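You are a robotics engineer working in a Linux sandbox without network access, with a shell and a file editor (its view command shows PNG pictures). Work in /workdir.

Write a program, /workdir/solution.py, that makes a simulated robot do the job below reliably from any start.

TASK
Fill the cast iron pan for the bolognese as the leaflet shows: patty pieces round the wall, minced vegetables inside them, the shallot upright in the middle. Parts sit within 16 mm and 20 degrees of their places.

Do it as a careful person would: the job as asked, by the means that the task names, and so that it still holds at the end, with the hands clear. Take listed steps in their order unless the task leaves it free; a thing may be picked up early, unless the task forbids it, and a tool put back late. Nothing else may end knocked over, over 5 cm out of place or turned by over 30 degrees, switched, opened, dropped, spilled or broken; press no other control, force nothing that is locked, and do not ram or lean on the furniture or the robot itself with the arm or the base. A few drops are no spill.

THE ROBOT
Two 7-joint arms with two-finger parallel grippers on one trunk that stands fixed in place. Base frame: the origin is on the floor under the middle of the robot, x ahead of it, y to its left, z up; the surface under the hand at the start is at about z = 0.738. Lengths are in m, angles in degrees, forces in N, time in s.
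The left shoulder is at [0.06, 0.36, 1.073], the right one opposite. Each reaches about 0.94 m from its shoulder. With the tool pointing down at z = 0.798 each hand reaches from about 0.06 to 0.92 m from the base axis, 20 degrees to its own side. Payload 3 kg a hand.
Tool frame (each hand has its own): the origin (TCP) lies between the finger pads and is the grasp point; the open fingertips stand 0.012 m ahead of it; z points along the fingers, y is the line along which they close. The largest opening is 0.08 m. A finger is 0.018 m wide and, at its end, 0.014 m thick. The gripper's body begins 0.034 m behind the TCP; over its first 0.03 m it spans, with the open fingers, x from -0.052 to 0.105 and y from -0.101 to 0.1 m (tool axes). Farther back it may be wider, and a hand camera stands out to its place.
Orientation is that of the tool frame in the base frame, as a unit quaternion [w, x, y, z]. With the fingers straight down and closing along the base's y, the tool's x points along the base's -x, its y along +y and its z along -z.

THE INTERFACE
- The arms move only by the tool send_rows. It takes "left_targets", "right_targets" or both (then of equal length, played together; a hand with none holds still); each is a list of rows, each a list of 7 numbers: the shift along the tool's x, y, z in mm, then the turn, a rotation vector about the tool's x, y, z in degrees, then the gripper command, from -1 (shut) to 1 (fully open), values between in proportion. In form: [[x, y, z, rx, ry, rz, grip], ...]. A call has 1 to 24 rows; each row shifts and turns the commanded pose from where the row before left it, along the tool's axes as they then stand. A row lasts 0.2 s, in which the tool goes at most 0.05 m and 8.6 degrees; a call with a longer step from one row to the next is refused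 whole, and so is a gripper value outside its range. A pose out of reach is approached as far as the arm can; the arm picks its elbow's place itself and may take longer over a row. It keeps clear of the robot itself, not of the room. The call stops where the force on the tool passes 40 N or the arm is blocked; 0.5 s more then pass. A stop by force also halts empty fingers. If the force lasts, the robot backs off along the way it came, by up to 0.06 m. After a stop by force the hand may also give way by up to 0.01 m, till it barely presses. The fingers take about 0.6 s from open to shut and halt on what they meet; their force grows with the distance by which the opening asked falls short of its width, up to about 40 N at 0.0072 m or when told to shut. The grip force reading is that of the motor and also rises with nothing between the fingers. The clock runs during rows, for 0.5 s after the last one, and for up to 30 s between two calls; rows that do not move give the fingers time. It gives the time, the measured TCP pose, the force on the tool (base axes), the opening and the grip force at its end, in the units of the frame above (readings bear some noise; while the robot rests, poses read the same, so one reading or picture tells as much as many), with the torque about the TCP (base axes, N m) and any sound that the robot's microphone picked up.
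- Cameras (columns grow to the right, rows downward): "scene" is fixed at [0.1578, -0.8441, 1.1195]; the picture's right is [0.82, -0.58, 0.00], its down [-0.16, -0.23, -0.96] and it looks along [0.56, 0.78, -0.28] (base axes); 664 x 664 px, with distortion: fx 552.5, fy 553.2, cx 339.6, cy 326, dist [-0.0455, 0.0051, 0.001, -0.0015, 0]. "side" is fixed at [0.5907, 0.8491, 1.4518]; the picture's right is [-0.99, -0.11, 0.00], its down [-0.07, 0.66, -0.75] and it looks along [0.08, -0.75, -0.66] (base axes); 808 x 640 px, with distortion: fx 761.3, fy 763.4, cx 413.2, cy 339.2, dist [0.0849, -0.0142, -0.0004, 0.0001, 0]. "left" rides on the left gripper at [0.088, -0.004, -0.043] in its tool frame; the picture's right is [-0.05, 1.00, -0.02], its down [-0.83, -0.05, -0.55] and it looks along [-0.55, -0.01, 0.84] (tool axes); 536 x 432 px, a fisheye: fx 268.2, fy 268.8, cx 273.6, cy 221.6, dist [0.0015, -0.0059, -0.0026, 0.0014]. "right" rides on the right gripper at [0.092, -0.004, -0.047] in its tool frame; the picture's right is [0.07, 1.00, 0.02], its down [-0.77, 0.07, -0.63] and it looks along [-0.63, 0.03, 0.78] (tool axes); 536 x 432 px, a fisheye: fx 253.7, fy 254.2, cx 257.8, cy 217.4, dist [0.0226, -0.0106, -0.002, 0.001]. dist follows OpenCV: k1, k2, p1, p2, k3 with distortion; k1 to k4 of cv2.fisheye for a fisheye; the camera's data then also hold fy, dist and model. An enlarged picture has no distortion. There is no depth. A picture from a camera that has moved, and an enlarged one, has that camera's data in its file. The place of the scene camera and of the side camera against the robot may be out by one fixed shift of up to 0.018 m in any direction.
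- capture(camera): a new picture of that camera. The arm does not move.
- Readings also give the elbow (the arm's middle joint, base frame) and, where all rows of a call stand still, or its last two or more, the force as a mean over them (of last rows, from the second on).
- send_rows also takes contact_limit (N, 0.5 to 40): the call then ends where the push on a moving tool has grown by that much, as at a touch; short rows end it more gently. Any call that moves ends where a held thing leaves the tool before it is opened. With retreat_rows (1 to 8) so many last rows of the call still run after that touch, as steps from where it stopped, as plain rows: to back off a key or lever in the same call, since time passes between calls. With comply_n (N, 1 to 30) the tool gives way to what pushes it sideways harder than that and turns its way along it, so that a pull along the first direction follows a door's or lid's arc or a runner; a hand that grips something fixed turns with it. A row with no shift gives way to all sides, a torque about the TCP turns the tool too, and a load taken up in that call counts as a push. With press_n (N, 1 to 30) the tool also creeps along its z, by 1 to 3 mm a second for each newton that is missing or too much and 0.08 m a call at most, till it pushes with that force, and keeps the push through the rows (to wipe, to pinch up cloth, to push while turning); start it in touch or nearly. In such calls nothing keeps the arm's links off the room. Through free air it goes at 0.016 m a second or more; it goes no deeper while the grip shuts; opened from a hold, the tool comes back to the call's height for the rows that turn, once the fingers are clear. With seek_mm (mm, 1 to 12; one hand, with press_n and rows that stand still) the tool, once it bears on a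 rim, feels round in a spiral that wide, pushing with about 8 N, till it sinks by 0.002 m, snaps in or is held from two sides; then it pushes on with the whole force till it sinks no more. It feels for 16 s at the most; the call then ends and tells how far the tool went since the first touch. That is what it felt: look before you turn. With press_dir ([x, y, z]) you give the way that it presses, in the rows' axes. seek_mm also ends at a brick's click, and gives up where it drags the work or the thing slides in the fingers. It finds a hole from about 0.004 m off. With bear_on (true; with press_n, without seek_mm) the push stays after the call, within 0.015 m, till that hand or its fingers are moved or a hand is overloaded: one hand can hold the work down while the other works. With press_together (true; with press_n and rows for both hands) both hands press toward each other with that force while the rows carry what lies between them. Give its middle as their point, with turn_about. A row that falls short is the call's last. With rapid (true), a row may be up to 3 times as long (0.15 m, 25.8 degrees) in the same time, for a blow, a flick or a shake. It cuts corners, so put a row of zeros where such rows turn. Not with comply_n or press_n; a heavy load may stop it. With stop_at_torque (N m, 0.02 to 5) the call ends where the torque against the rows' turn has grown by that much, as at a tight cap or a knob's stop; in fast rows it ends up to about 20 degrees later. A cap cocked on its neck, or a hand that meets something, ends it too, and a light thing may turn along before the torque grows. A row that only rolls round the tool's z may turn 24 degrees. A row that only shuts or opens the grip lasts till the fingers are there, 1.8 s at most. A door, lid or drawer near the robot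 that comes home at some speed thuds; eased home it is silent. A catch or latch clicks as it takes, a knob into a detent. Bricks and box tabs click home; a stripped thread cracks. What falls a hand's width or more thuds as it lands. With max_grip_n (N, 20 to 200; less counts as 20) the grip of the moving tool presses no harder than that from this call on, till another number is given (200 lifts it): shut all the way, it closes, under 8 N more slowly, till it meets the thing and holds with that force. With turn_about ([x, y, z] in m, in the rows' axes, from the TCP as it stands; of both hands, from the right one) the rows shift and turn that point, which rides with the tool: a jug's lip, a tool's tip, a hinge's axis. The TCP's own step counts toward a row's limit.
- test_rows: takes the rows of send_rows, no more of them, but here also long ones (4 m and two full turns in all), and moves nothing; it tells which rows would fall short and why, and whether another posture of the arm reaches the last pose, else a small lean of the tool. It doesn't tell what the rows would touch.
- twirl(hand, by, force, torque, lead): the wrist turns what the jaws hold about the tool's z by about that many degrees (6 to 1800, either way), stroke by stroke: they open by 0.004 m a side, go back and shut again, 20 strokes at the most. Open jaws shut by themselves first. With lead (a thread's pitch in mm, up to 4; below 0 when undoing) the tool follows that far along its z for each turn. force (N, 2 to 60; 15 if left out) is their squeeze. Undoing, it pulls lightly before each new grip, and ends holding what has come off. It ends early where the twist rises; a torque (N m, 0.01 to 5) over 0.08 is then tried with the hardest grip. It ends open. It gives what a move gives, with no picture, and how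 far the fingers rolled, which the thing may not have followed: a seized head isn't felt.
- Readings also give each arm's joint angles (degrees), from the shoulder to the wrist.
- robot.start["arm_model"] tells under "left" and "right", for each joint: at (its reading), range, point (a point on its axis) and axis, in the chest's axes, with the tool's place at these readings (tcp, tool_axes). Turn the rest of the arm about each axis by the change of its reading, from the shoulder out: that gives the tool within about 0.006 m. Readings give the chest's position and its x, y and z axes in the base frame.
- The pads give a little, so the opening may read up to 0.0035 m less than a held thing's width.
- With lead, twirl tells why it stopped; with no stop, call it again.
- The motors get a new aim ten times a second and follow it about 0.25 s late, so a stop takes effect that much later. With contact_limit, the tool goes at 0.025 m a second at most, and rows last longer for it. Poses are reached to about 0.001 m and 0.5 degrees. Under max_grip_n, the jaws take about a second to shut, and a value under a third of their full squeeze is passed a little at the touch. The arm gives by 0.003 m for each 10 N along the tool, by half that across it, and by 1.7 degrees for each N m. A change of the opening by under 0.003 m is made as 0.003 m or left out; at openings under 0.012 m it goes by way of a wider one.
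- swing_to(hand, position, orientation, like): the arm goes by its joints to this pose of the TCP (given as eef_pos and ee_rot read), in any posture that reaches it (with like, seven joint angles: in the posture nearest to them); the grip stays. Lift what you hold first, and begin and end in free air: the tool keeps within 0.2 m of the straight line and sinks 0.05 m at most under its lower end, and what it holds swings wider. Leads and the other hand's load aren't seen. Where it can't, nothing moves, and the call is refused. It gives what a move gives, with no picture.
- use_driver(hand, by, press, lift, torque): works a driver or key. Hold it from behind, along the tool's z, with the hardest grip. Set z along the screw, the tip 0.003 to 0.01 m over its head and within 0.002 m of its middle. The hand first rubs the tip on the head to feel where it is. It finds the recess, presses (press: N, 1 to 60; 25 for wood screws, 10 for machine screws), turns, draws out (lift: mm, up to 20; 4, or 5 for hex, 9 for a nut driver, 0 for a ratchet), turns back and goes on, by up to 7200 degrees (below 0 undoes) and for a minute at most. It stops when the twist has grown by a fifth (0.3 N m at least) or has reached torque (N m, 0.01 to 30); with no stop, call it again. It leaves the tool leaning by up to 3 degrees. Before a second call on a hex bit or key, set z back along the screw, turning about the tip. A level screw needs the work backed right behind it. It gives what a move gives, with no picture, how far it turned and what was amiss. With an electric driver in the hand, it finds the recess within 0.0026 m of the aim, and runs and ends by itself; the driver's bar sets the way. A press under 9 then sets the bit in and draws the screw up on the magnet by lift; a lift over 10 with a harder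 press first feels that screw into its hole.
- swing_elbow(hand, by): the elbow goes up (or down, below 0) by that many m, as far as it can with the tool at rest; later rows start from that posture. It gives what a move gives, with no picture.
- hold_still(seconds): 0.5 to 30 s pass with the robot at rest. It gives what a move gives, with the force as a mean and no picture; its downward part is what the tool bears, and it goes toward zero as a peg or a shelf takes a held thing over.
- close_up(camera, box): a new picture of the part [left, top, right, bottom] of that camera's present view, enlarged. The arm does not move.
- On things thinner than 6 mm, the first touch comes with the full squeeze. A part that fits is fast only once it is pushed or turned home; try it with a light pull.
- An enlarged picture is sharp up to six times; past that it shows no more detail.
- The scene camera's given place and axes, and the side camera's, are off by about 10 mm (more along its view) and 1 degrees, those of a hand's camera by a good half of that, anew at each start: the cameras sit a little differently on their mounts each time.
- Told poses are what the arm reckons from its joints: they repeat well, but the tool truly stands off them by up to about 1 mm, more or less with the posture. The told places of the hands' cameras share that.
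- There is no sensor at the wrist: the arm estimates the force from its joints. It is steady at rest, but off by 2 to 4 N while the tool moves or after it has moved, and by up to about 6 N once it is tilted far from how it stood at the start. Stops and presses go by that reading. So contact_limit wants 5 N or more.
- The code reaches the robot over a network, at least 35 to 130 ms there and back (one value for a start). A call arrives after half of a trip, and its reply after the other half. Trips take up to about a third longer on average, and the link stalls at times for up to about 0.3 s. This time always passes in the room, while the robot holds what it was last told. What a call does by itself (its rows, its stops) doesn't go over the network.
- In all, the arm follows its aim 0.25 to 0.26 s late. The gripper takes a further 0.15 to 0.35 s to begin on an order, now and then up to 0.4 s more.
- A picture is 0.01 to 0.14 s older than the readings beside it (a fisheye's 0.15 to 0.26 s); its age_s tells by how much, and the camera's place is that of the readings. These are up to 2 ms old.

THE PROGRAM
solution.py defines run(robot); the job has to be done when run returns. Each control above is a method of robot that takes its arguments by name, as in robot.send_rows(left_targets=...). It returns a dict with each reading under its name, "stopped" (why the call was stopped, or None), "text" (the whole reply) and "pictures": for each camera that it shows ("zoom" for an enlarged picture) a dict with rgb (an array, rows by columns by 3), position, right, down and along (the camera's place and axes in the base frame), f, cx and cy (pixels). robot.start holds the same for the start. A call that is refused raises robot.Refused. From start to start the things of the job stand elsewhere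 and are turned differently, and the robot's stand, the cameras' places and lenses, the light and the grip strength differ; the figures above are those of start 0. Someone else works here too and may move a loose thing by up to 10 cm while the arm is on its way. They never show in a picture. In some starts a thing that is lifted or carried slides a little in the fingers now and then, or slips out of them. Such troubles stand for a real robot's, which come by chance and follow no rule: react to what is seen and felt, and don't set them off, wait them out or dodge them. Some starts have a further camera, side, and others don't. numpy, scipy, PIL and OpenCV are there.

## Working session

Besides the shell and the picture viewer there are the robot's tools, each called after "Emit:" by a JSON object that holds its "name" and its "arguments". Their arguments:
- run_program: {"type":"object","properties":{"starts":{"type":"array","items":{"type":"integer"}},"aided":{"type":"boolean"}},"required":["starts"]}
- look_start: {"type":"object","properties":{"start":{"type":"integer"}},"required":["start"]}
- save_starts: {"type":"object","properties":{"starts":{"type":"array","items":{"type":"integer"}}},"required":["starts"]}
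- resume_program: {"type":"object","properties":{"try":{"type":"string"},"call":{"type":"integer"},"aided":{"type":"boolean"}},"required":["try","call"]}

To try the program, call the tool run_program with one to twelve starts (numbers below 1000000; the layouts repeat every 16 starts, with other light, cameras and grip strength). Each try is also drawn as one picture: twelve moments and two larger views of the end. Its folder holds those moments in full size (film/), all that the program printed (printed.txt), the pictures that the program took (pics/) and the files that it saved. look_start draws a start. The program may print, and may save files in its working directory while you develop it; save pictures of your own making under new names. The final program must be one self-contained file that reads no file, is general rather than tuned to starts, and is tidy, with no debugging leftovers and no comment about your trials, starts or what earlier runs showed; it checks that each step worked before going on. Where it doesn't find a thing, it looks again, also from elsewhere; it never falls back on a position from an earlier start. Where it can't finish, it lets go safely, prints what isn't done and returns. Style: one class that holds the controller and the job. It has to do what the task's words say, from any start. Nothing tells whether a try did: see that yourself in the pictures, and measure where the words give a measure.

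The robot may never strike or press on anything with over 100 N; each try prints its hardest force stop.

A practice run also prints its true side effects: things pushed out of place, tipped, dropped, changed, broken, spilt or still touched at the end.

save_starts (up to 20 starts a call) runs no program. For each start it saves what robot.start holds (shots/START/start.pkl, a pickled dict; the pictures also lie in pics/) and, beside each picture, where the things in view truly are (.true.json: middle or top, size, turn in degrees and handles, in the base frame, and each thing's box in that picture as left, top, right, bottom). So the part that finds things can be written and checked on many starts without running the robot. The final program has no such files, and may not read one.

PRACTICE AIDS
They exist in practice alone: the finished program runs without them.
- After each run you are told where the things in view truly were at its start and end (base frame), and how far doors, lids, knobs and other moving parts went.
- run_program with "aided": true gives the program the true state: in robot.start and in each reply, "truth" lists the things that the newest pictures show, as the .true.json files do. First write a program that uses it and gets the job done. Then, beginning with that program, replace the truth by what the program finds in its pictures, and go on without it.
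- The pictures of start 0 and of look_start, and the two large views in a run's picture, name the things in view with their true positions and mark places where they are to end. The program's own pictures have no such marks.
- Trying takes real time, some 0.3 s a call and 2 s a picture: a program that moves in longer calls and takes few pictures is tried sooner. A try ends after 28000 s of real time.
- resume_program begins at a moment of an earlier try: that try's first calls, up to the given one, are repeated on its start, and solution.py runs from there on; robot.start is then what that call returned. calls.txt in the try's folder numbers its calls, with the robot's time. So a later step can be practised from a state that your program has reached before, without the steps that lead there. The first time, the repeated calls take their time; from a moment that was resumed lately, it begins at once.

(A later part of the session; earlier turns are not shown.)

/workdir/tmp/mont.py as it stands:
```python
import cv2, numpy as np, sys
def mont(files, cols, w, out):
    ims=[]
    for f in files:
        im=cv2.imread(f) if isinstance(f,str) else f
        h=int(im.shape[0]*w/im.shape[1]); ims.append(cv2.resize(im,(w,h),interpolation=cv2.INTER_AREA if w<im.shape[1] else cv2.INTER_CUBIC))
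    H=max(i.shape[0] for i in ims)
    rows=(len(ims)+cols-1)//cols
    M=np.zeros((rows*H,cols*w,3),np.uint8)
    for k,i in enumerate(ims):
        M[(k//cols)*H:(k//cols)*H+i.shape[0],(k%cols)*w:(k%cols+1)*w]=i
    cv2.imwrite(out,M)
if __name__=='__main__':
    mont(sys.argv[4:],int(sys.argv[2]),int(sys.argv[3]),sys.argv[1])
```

Emit:
{"name": "run_program", "arguments": {"starts": [0,5], "aided": true}}

```text
start 0: the program ran to its end; ended at 66 s after 54 calls; force stops 0; side effects: none; picture: runs/004_start0/film.png
truly, at the start (base frame, m): cast iron pan middle [0.706, 0.001, 0.768], turned -88.0 degrees; patty piece middle [0.676, -0.286, 0.76], turned 136.0 degrees; patty piece middle [0.632, 0.413, 0.755], turned -105.0 degrees; patty piece middle [0.55, -0.251, 0.76], turned -131.0 degrees; patty piece middle [0.641, 0.331, 0.76], turned 45.0 degrees; patty piece middle [0.822, -0.355, 0.76], turned 151.0 degrees; patty piece middle [0.624, 0.263, 0.76], turned -9.0 degrees; patty piece middle [0.783, -0.475, 0.75], turned -161.0 degrees; patty piece middle [0.739, 0.45, 0.76], turned 69.0 degrees; patty piece middle [0.682, -0.412, 0.76], turned -92.0 degrees; patty piece middle [0.731, 0.291, 0.76], turned -134.0 degrees; minced carrot portion middle [0.684, -0.232, 0.759], turned -32.0 degrees; minced celery portion middle [0.915, 0.314, 0.759], turned -111.0 degrees; minced onion portion middle [0.607, -0.419, 0.759], turned -65.0 degrees; minced carrot portion middle [0.923, 0.416, 0.754], turned 1.0 degrees; minced celery portion middle [0.838, 0.167, 0.753], turned 89.0 degrees
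truly, at the end (base frame, m): cast iron pan middle [0.706, 0.001, 0.768], turned -88.0 degrees; patty piece middle [0.676, -0.286, 0.76], turned 136.0 degrees; patty piece middle [0.632, 0.413, 0.755], turned -105.0 degrees; patty piece middle [0.55, -0.251, 0.76], turned -131.0 degrees; patty piece middle [0.641, 0.331, 0.76], turned 45.0 degrees; patty piece middle [0.822, -0.355, 0.76], turned 151.0 degrees; patty piece middle [0.624, 0.263, 0.76], turned -9.0 degrees; patty piece middle [0.783, -0.475, 0.75], turned -161.0 degrees; patty piece middle [0.739, 0.45, 0.76], turned 69.0 degrees; patty piece middle [0.682, -0.412, 0.76], turned -92.0 degrees; patty piece middle [0.731, 0.291, 0.76], turned -134.0 degrees; minced carrot portion middle [0.684, -0.232, 0.759], turned -32.0 degrees; minced celery portion middle [0.915, 0.314, 0.759], turned -111.0 degrees; minced onion portion middle [0.607, -0.419, 0.759], turned -65.0 degrees; minced carrot portion middle [0.923, 0.416, 0.754], turned 1.0 degrees; minced celery portion middle [0.838, 0.167, 0.753], turned 89.0 degrees

start 5: the program ran to its end; ended at 65 s after 54 calls; force stops 0; side effects: none; picture: runs/004_start5/film.png
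truly, at the start (base frame, m): cast iron pan middle [0.669, -0.013, 0.766], turned -83.0 degrees; patty piece middle [0.847, -0.302, 0.759], turned -84.0 degrees; patty piece middle [0.535, 0.372, 0.759], turned -62.0 degrees; patty piece middle [0.704, -0.41, 0.759], turned 122.0 degrees; patty piece middle [0.514, 0.278, 0.759], turned -54.0 degrees; patty piece middle [0.656, -0.374, 0.759], turned 44.0 degrees; patty piece middle [0.554, 0.208, 0.759], turned -61.0 degrees; patty piece middle [0.615, -0.41, 0.759], turned -37.0 degrees; patty piece middle [0.647, 0.386, 0.759], turned 20.0 degrees; patty piece middle [0.891, -0.368, 0.759], turned 172.0 degrees; patty piece middle [0.639, 0.204, 0.759], turned -118.0 degrees; minced carrot portion middle [0.743, 0.426, 0.758], turned 3.0 degrees; minced celery portion middle [0.703, -0.332, 0.758], turned 83.0 degrees; minced onion portion middle [0.727, -0.225, 0.758], turned -59.0 degrees; minced carrot portion middle [0.8, 0.415, 0.758], turned 105.0 degrees; minced celery portion middle [0.789, 0.234, 0.758], turned 174.0 degrees
truly, at the end (base frame, m): cast iron pan middle [0.669, -0.013, 0.766], turned -83.0 degrees; patty piece middle [0.847, -0.302, 0.759], turned -84.0 degrees; patty piece middle [0.535, 0.372, 0.759], turned -62.0 degrees; patty piece middle [0.704, -0.41, 0.759], turned 122.0 degrees; patty piece middle [0.514, 0.278, 0.759], turned -54.0 degrees; patty piece middle [0.656, -0.374, 0.759], turned 44.0 degrees; patty piece middle [0.554, 0.208, 0.759], turned -61.0 degrees; patty piece middle [0.615, -0.41, 0.759], turned -37.0 degrees; patty piece middle [0.647, 0.386, 0.759], turned 20.0 degrees; patty piece middle [0.891, -0.368, 0.759], turned 172.0 degrees; patty piece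 middle [0.639, 0.204, 0.759], turned -118.0 degrees; minced carrot portion middle [0.743, 0.426, 0.758], turned 3.0 degrees; minced celery portion middle [0.703, -0.332, 0.758], turned 83.0 degrees; minced onion portion middle [0.727, -0.225, 0.758], turned -59.0 degrees; minced carrot portion middle [0.8, 0.415, 0.758], turned 105.0 degrees; minced celery portion middle [0.789, 0.234, 0.758], turned 174.0 degrees
```

```bash
cd /workdir && ls runs/004_start5 && df -h . | tail -1 && python3 - <<'E'
import pickle,sys,cv2
sys.path.insert(0,'tmp')
from mont import mont
D=pickle.load(open('runs/004_start5/data.pkl','rb'))
mont([l['pic']['rgb'][...,::-1].copy() for l in D['log'] if not l['zoom']],4,480,'tmp/a.png')
mont([l['pic']['rgb'][...,::-1].copy() for l in D['log'] if l['zoom']],4,480,'tmp/b.png')
for l in D['log'][::2]:
    h=l['hand'];print(h,l['tag'],l['state'][h+'_eef_pos'],l['state'][h+'_joint angles'],l['state'][h+'_force'],l['state']['time'])
E
```

```text
calls.txt
data.pkl
film
film.png
pics
printed.txt
solution.py
/dev/vda        252G  1.6G   80G   2% /
right v0 [0.5801, -0.1327, 1.0501] [13.0, 10.4, 11.1, 106.7, -1.4, 73.1, 4.7] [-0.4, -1.1, 1.1] 6.9
right v1 [0.6205, -0.353, 1.0502] [0.4, 15.5, 0.2, 98.5, 0.3, 85.9, 0.5] [-2.5, -1.7, -0.3] 9.2
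right v2 [0.6001, -0.4331, 0.9996] [-2.7, 7.5, -7.4, 118.9, 10.0, 60.6, 44.4] [-1.3, -1.7, 1.3] 12.1
right v3 [0.7197, -0.3531, 0.9798] [-0.1, 24.3, 0.9, 98.7, -0.5, 57.2, 1.0] [0.6, -0.1, -0.1] 15.0
right v4 [0.6999, -0.3525, 1.0297] [-1.5, 19.2, 8.2, 99.6, -25.0, 65.6, -72.2] [-1.2, -2.3, -1.7] 18.7
right v5 [0.6997, -0.2736, 1.0001] [-13.2, 13.3, 17.8, 125.6, -38.8, 8.6, -140.5] [-1.2, -2.3, -0.3] 22.6
right v6 [0.6196, -0.3525, 1.0007] [-30.2, 2.9, 31.1, 129.6, -2.8, 37.7, -177.0] [-2.2, 0.0, -0.3] 24.7
right pan [0.6197, -0.0632, 1.0497] [3.6, 31.3, 29.0, 79.5, -4.7, 90.2, 32.0] [-1.1, -1.3, -1.1] 32.0
right leaf [0.7202, -0.0634, 1.0499] [6.6, 24.7, 22.0, 95.2, -24.5, 45.5, 40.5] [-2.2, -0.3, -0.7] 34.5
left v0 [0.5804, 0.1071, 1.0495] [18.7, 12.3, 7.4, 104.1, -0.4, 73.9, 6.6] [-2.1, -0.9, 0.9] 40.5
left v1 [0.6204, 0.3269, 1.0508] [5.7, 15.5, -2.9, 98.4, 1.5, 85.7, 2.0] [-0.4, -1.3, 0.9] 42.8
left v2 [0.6002, 0.4074, 0.9998] [2.8, 6.9, -10.3, 119.8, 10.6, 60.1, 46.9] [0.8, -1.2, 0.3] 45.7
left v3 [0.72, 0.327, 0.9802] [4.5, 24.5, -1.9, 98.4, 0.9, 57.2, 2.3] [-1.8, 0.2, -0.6] 48.5
left v4 [0.6995, 0.3267, 1.0303] [3.1, 19.7, 5.7, 98.6, -23.9, 66.8, -71.0] [-0.6, -0.9, -1.3] 52.2
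left v5 [0.7003, 0.2471, 0.9997] [-6.7, 13.7, 13.7, 124.2, -42.3, 10.0, -134.6] [0.2, 0.3, 0.6] 55.9
left v6 [0.62, 0.3265, 0.9997] [-23.8, 3.2, 27.4, 129.2, -3.1, 37.9, -174.5] [-0.8, -1.3, 1.2] 58.0
```

View /workdir/tmp/a.png

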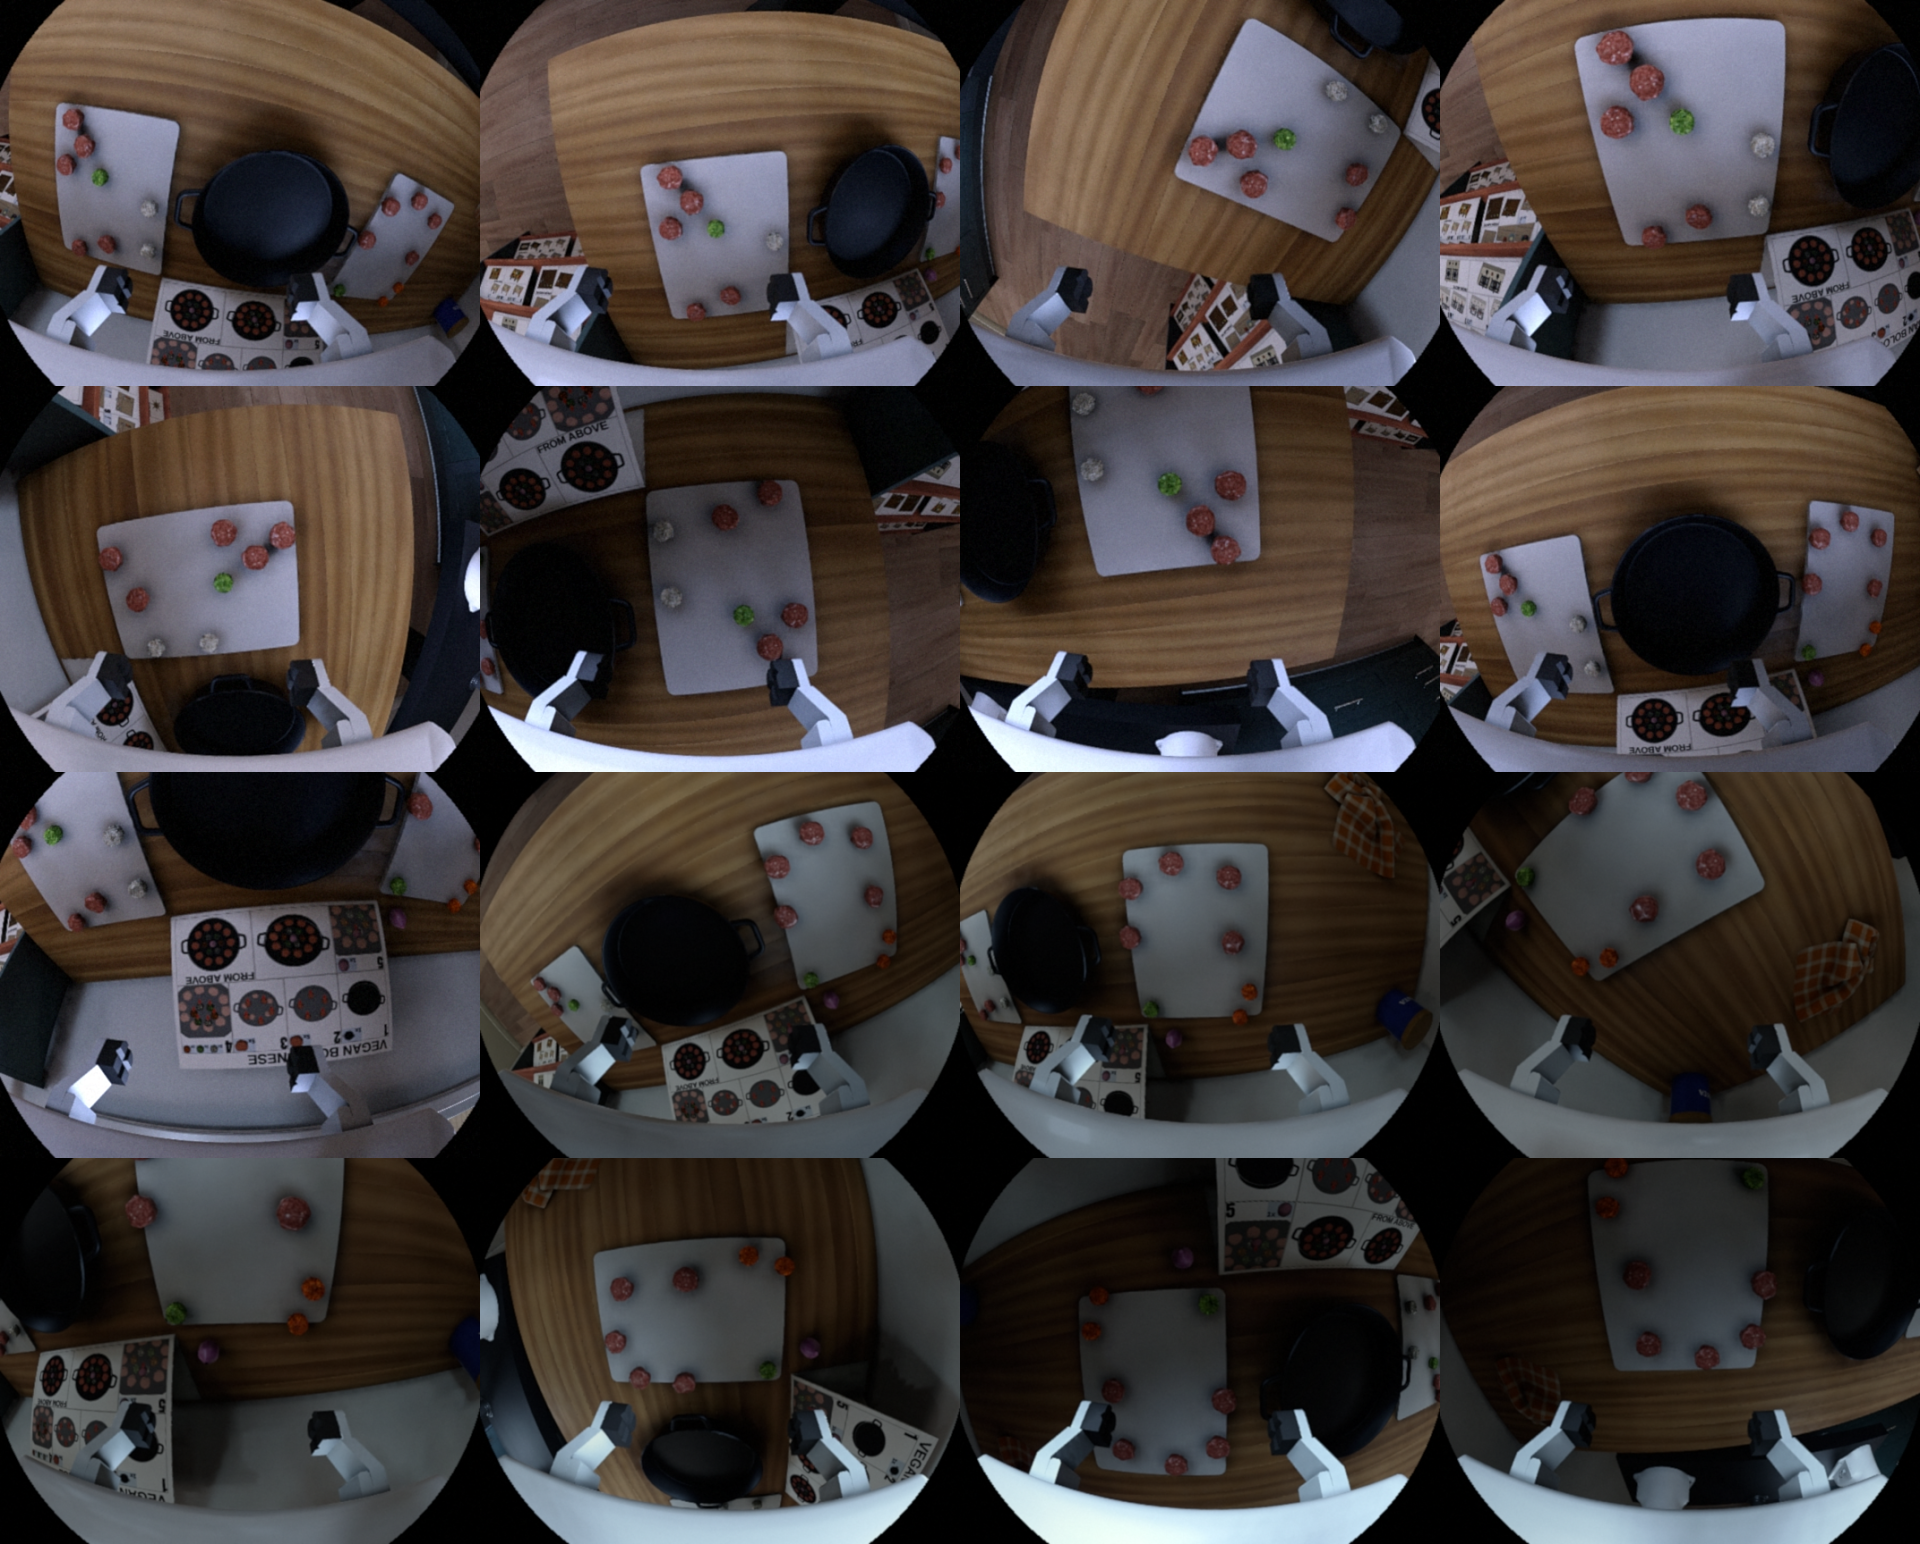

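View /workdir/tmp/b.png

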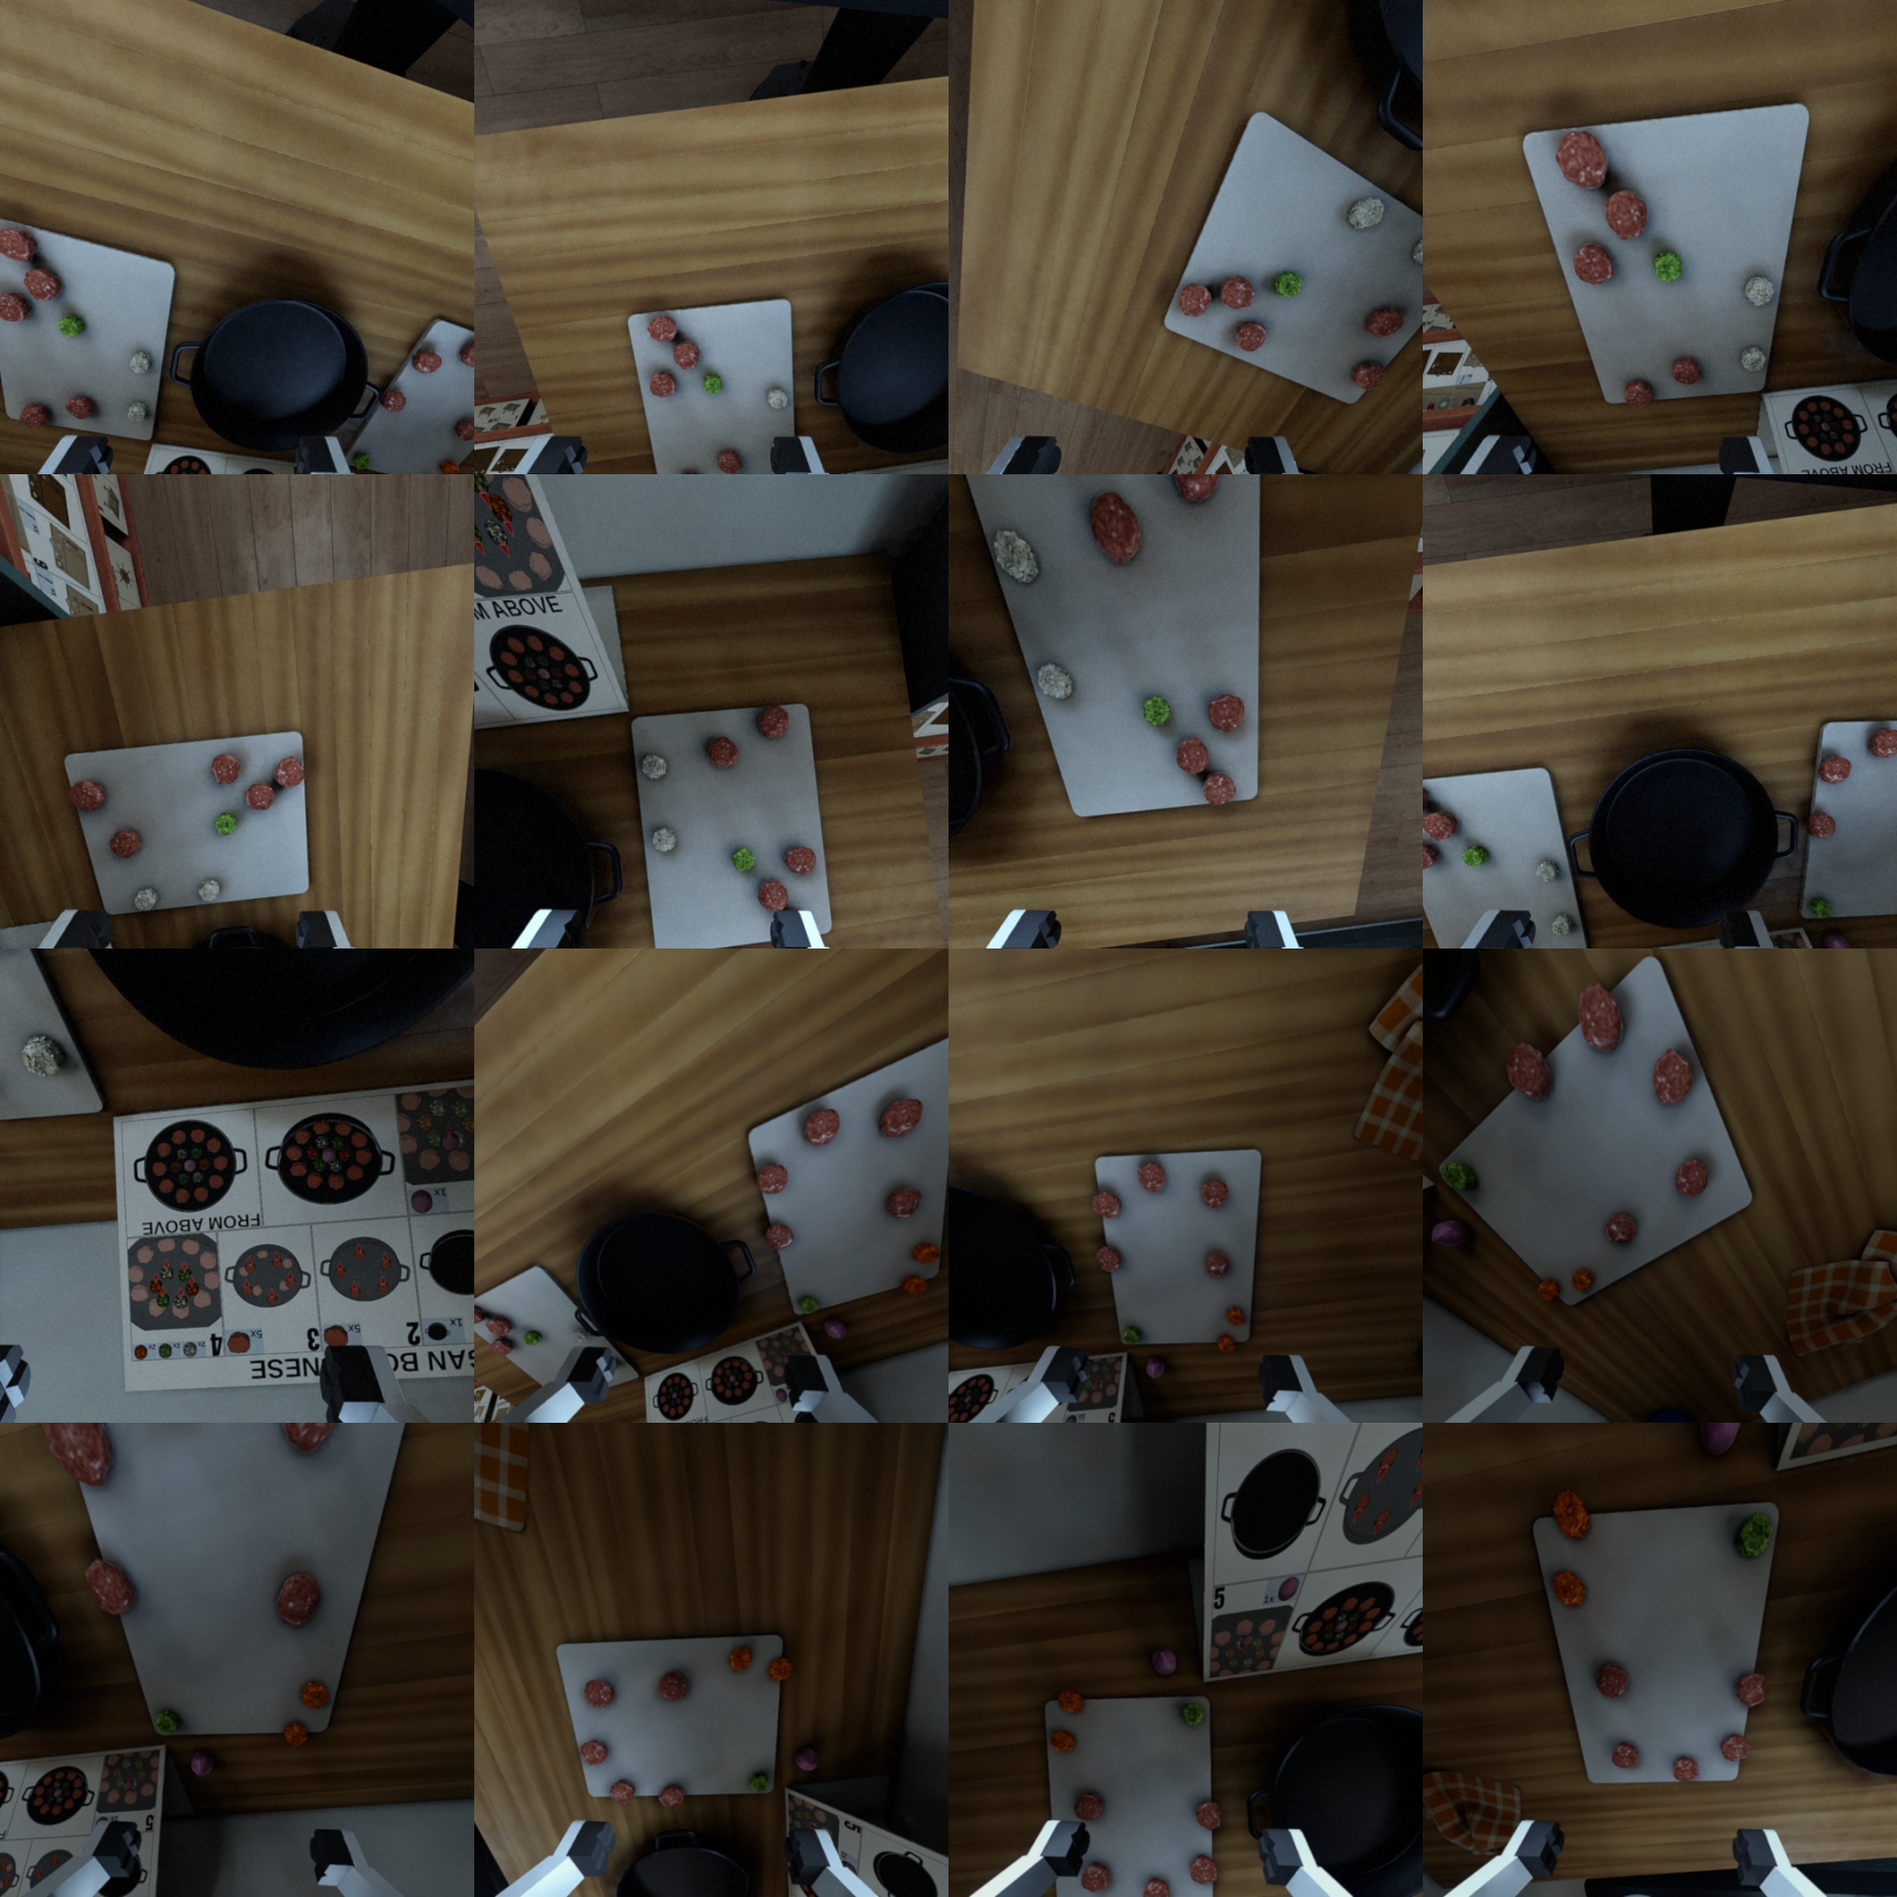

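```bash
cd /workdir && cat > tmp/lib0.py <<'E'
import numpy as np, cv2, pickle
from scipy.spatial.transform import Rotation as Rot

def quat(q): return Rot.from_quat([q[1],q[2],q[3],q[0]])
DOWN=quat([0,0,1,0])
def ori(yaw,lean=0): return Rot.from_euler('z',yaw,degrees=True)*DOWN*Rot.from_euler('y',lean,degrees=True)
def proj(p,X):
    A=np.array([p['right'],p['down'],p['along']]); c=(np.atleast_2d(X)-p['position'])@A.T
    x,y=c[:,0]/c[:,2],c[:,1]/c[:,2]; r=np.hypot(x,y)+1e-12; k=p.get('dist')
    if p.get('model')=='fisheye':
        t=np.arctan(r); s=t*(1+k[0]*t**2+k[1]*t**4+k[2]*t**6+k[3]*t**8)/r
    elif p.get('model')=='radial': s=1+k[0]*r*r+k[1]*r**4
    else: s=1
    return np.c_[p['f']*x*s+p['cx'],p.get('fy',p['f'])*y*s+p['cy']]
class C:
    def __init__(s,robot):
        s.r=robot; s.s=robot.start; s.log=[]; s.mount={}
        for h in('left','right'):
            p,R=s.pose(h); c=robot.start['pictures'][h]
            s.mount[h]=(R.inv().apply(c['position']-p),R.inv().apply([c['right'],c['down'],c['along']]))
    def cam(s,h):
        p,R=s.pose(h); c=dict(s.r.start['pictures'][h]); c['position']=p+R.apply(s.mount[h][0]); c['right'],c['down'],c['along']=R.apply(s.mount[h][1]); return c
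    def pose(s,h): return np.array(s.s[h+'_eef_pos']),quat(s.s[h+'_ee_rot'])
    def move(s,h,p,R,g=1,rest=3,step=0.045,**kw):
        p=np.array(p)
        p0,R0=s.pose(h)
        rv=(R0.inv()*R).as_rotvec()
        n=int(max(1,np.ceil(np.linalg.norm(p-p0)/step),np.ceil(np.degrees(np.linalg.norm(rv))/8)))
        rows=[]
        for i in range(n):
            Ri=R0*Rot.from_rotvec(rv*i/n)
            rows.append([*(Ri.inv().apply((p-p0)/n)*1000).tolist(),*np.degrees(rv/n).tolist(),g])
        rows+=[[0,0,0,0,0,0,g]]*rest
        s.s=s.r.send_rows(**{h+'_targets':rows},**kw)
        e=np.linalg.norm(s.pose(h)[0]-p)
        if e>0.003 or s.s['stopped']: print(h,np.round(p,3),s.s[h+'_eef_pos'],s.s['stopped'])
    def say(s,h,tag): print(tag,s.s['time'],s.s[h+'_eef_pos'],s.s[h+'_force'],s.s[h+'_gripper_width'],s.s[h+'_finger_force'])
    def shot(s,h,tag,box=None):
        o=s.r.capture(camera=h)['pictures'][h] if box is None else s.r.close_up(camera=h,box=[int(b) for b in box])['pictures']['zoom']
        s.log.append(dict(hand=h,tag=tag,zoom=box is not None,box=box,pic=o,state={k:v for k,v in s.s.items() if k not in('pictures','text')}))
    def zoom(s,h,tag,X,half):
        c=s.cam(h) if h in s.mount else s.r.start['pictures'][h]
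        u,v=proj(c,np.array(X))[0]; H,W=c['rgb'].shape[:2]
        u=np.clip(u,half,W-half); v=np.clip(v,half,H-half)
        s.shot(h,tag,[u-half,v-half,u+half,v+half])
    def save(s): pickle.dump(dict(log=s.log,truth=s.r.start['truth'],start=dict(s.r.start)),open('data.pkl','wb'))
E
cat tmp/lib0.py > solution.py; cat >> solution.py <<'E'
def run(robot):
    c=C(robot)
    T=robot.start['truth']; pan=T[0]['centre']
    c.move('right',[0.5,-0.4,1.0],DOWN)
    # hand pictures from the scene camera, edge on and face on
    sc=robot.start['pictures']['scene']['position']
    P=np.array([0.45,-0.45,sc[2]-0.04]); a=np.degrees(np.arctan2(P[1]-sc[1],P[0]-sc[0]))
    for yaw in (a-90,a):
        c.move('right',P,ori(yaw),g=0); c.zoom('scene','hand',P+[0,0,0.09],170); c.zoom('scene','hand',P+[0,0,0.02],60)
    h='right'
    c.move(h,[pan[0],pan[1],0.9],ori(30),g=0)
    c.move(h,[pan[0],pan[1],0.77],ori(30),g=0); c.say(h,'above')
    c.move(h,[pan[0],pan[1],0.74],ori(30),g=0,rest=0,step=0.0015,contact_limit=6); c.say(h,'floor'); print(c.s['text'][:200])
    c.s=robot.send_rows(right_targets=[[0,0,-20,0,0,0,0]]+[[0,0,0,0,0,0,0]]*3); c.say(h,'up20')
    c.move(h,[pan[0],pan[1],0.85],ori(0),g=0)
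    for dx,yaw in((-0.103,0),(-0.103,90)):
        c.move(h,[pan[0]+dx,pan[1],0.85],ori(yaw),g=-1)
        c.move(h,[pan[0]+dx,pan[1],0.78],ori(yaw),g=-1)
        c.move(h,[pan[0]+dx,pan[1],0.75],ori(yaw),g=-1,rest=0,step=0.0015,contact_limit=6); c.say(h,'rim');print(c.s[h+'_torque'])
        c.move(h,[pan[0]+dx,pan[1],0.85],ori(yaw),g=-1)
    c.move(h,[0.45,-0.1,0.85],ori(0),g=0)
    c.move(h,[0.45,-0.1,0.77],ori(0),g=0)
    c.move(h,[0.45,-0.1,0.74],ori(0),g=0,rest=0,step=0.0015,contact_limit=6); c.say(h,'table')
    c.move(h,[0.45,-0.1,0.85],ori(0))
    for t,kw in ((T[3],dict(max_grip_n=20)),(T[13],dict(max_grip_n=20)),(T[9],dict(max_grip_n=200))):
        p=np.array(t['centre'])+[0,0,0.004]
        c.move(h,p+[0,0,0.12],ori(0)); c.zoom(h,'piece',p,75)
        c.move(h,p+[0,0,0.05],ori(0)); c.zoom(h,'piece',p,100)
        c.move(h,p,ori(0),g=0.5); c.say(h,'down')
        c.s=robot.send_rows(right_targets=[[0,0,0,0,0,0,-1]],**kw); c.say(h,'shut')
        c.move(h,p+[0,0,0.05],ori(0),g=-1); c.say(h,'lift'); c.zoom(h,'held',c.pose(h)[0],110)
        c.move(h,p+[0,0,0.001],ori(0),g=-1); c.say(h,'set')
        w=c.s[h+'_gripper_width']
        for d in (0.003,0.006,0.012):
            c.s=robot.send_rows(right_targets=[[0,0,0,0,0,0,(w+d)/0.04-1]]); c.say(h,'open')
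        c.move(h,p+[0,0,0.1],ori(0),g=0.5)
    c.save()
E
```

```text
(no output)
```

Emit:
{"name": "run_program", "arguments": {"starts": [0], "aided": true}}

```text
start 0: the program ran to its end; ended at 99 s after 63 calls; force stops 0; side effects: patty broken; patty broken; picture: runs/005_start0/film.png
truly, at the start (base frame, m): cast iron pan middle [0.706, 0.001, 0.768], turned -88.0 degrees; patty piece middle [0.676, -0.286, 0.76], turned 136.0 degrees; patty piece middle [0.632, 0.413, 0.755], turned -105.0 degrees; patty piece middle [0.55, -0.251, 0.76], turned -131.0 degrees; patty piece middle [0.641, 0.331, 0.76], turned 45.0 degrees; patty piece middle [0.822, -0.355, 0.76], turned 151.0 degrees; patty piece middle [0.624, 0.263, 0.76], turned -9.0 degrees; patty piece middle [0.783, -0.475, 0.75], turned -161.0 degrees; patty piece middle [0.739, 0.45, 0.76], turned 69.0 degrees; patty piece middle [0.682, -0.412, 0.76], turned -92.0 degrees; patty piece middle [0.731, 0.291, 0.76], turned -134.0 degrees; minced carrot portion middle [0.684, -0.232, 0.759], turned -32.0 degrees; minced celery portion middle [0.915, 0.314, 0.759], turned -111.0 degrees; minced onion portion middle [0.607, -0.419, 0.759], turned -65.0 degrees; minced carrot portion middle [0.923, 0.416, 0.754], turned 1.0 degrees; minced celery portion middle [0.838, 0.167, 0.753], turned 89.0 degrees
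truly, at the end (base frame, m): cast iron pan middle [0.706, 0.001, 0.768], turned -88.0 degrees; patty piece middle [0.676, -0.286, 0.76], turned 136.0 degrees; patty piece middle [0.632, 0.413, 0.755], turned -105.0 degrees; patty piece middle [0.55, -0.251, 0.76], turned -131.0 degrees; patty piece middle [0.641, 0.331, 0.76], turned 45.0 degrees; patty piece middle [0.822, -0.355, 0.76], turned 151.0 degrees; patty piece middle [0.624, 0.263, 0.76], turned -9.0 degrees; patty piece middle [0.783, -0.475, 0.75], turned -161.0 degrees; patty piece middle [0.739, 0.45, 0.76], turned 69.0 degrees; patty piece middle [0.681, -0.412, 0.76], turned -92.0 degrees; patty piece middle [0.731, 0.291, 0.76], turned -134.0 degrees; minced carrot portion middle [0.684, -0.232, 0.759], turned -32.0 degrees; minced celery portion middle [0.915, 0.314, 0.759], turned -111.0 degrees; minced onion portion middle [0.624, -0.34, 0.759], turned -69.0 degrees; minced carrot portion middle [0.923, 0.416, 0.754], turned 1.0 degrees; minced celery portion middle [0.838, 0.167, 0.753], turned 89.0 degrees
0.0018, 0.7551] [-0.8, 0.7, 1.0] 0.04 0.2
time: 17.7
left_eef_pos: [0.4878, 0.3561, 1.082]
left_ee_rot: [0.001, 0.0, 1.0, 0.0]
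left_force: [-0.8, 0.2, -0.7]
left_torque: [-0.01, -0.13, -0.01]
left_gripper_width: 0.08
left_finger_force: 0.1
le
up20 19.1 [0.7054, 0.0013, 0.775] [-0.9, 0.1, 0.3] 0.04 0.1
right [0.603 0.001 0.75 ] [0.6032, 0.0013, 0.7627] stopped in row 14 (right hand): the force on the tool changed by as much as was asked; the commanded pose now lies on the row's line, as far along as the tool got
rim 27.8 [0.6032, 0.0013, 0.7627] [-0.6, 0.3, 1.7] 0.0 30.7
[0.05, -0.1, 0.08]
right [0.603 0.001 0.75 ] [0.603, 0.0007, 0.7627] stopped in row 16 (right hand): the force on the tool changed by as much as was asked; the commanded pose now lies on the row's line, as far along as the tool got
rim 38.2 [0.603, 0.0007, 0.7627] [0.9, -0.9, 1.0] 0.0 30.9
[0.15, 0.09, 0.01]
right [ 0.45 -0.1   0.74] [0.4498, -0.099, 0.75] stopped in row 18 (right hand): the force on the tool changed by as much as was asked; the commanded pose now lies on the row's line, as far along as the tool got
table 49.1 [0.4498, -0.099, 0.75] [0.1, -1.1, 1.2] 0.04 0.0
down 56.4 [0.55, -0.2512, 0.7646] [-0.1, -0.5, 1.2] 0.06 0.2
shut 58.3 [0.55, -0.2512, 0.7647] [-0.1, -0.5, 1.1] 0.0372 18.1
lift 59.9 [0.5498, -0.2506, 0.8139] [0.4, -0.2, 0.2] 0.034 16.8
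set 61.5 [0.5501, -0.2508, 0.7642] [0.1, -0.8, 2.0] 0.0335 17.4
open 63.0 [0.5501, -0.2508, 0.7642] [0.0, -0.8, 1.5] 0.0365 10.1
open 63.9 [0.5501, -0.2508, 0.7642] [-0.1, -0.5, 1.8] 0.0398 0.0
open 64.9 [0.5501, -0.2508, 0.7642] [-0.1, -0.6, 1.8] 0.0457 0.1
down 71.9 [0.6065, -0.4184, 0.763] [-0.7, -0.6, 1.4] 0.0597 0.1
shut 75.1 [0.6065, -0.4184, 0.7631] [-0.5, -0.7, 1.4] 0.0 30.8
lift 76.6 [0.607, -0.4196, 0.8126] [-0.7, -0.4, 0.3] 0.0 30.7
set 78.3 [0.6072, -0.4188, 0.7642] [-0.3, -0.3, 1.3] 0.0 30.8
open 79.5 [0.6072, -0.4188, 0.7643] [-0.5, -0.1, 1.3] 0.002 0.0
open 80.7 [0.6072, -0.4188, 0.7643] [-0.2, -0.1, 1.2] 0.006 0.0
open 81.7 [0.6072, -0.4188, 0.7643] [-0.4, -0.2, 1.4] 0.012 0.1
down 88.3 [0.6821, -0.4118, 0.7632] [-0.1, 0.2, 0.0] 0.06 0.1
shut 90.2 [0.6821, -0.4117, 0.7633] [-0.1, 0.3, -0.1] 0.0232 32.4
lift 92.3 [0.6822, -0.4117, 0.8144] [-1.2, 0.8, 0.3] 0.0195 33.3
set 93.9 [0.6814, -0.4124, 0.7647] [0.6, -1.1, -0.2] 0.0195 34.1
open 95.2 [0.6814, -0.4123, 0.7648] [0.8, -1.0, 0.3] 0.0227 1.4
open 96.5 [0.6814, -0.4123, 0.7648] [0.8, -1.2, 0.1] 0.0257 0.1
open 97.6 [0.6814, -0.4123, 0.7648] [0.8, -1.0, 0.2] 0.0318 0.1
```

```bash
cd /workdir && head -c 700 runs/005_start0/printed.txt; python3 - <<'E'
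import pickle,sys,cv2,numpy as np
sys.path.insert(0,'tmp')
from mont import mont
from lib0 import *
D=pickle.load(open('runs/005_start0/data.pkl','rb'))
ims=[]
for k,l in enumerate(D['log'][:4]):
    im=l['pic']['rgb'][...,::-1].copy(); im=(255*(im/255.)**0.6).astype(np.uint8)
    p=np.array(l['state']['right_eef_pos']);R=quat(l['state']['right_ee_rot'])
    ax=0 if k<2 else 1
    for a in np.arange(-0.12,0.121,0.02):
        for z in np.arange(-0.2,0.021,0.02):
            v=np.zeros(3);v[ax]=a;v[2]=z
            u=proj(l['pic'],p+R.apply(v))[0]
            cv2.circle(im,(int(u[0]),int(u[1])),3 if abs(a)+abs(z)<1e-6 else 1,(0,0,255),-1)
    ims.append(im)
mont(ims,2,664,'tmp/a.png')
mont([l['pic']['rgb'][...,::-1].copy() for l in D['log'][4:]],3,330,'tmp/b.png')
E
```

```text
right [0.706 0.001 0.9  ] [0.7051, -0.0004, 0.8968] None
above 14.3 [0.7061, 0.0012, 0.7705] [-0.9, 0.3, 1.1] 0.04 0.1
right [0.706 0.001 0.74 ] [0.7061, 0.0018, 0.7551] stopped in row 14 (right hand): the force on the tool changed by as much as was asked; the commanded pose now lies on the row's line, as far along as the tool got
floor 17.7 [0.7061, 0.0018, 0.7551] [-0.8, 0.7, 1.0] 0.04 0.2
time: 17.7
left_eef_pos: [0.4878, 0.3561, 1.082]
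left_ee_rot: [0.001, 0.0, 1.0, 0.0]
left_force: [-0.8, 0.2, -0.7]
left_torque: [-0.01, -0.13, -0.01]
left_gripper_width: 0.08
left_finger_force: 0.1
le
up20 19.1 [0.7054, 0.0013, 0.775] [-0.9, 0.1, 0.3] 0.04 0.1
right [0.603 0.001 0.75 ] [0.6032, 0.0013, 0
```

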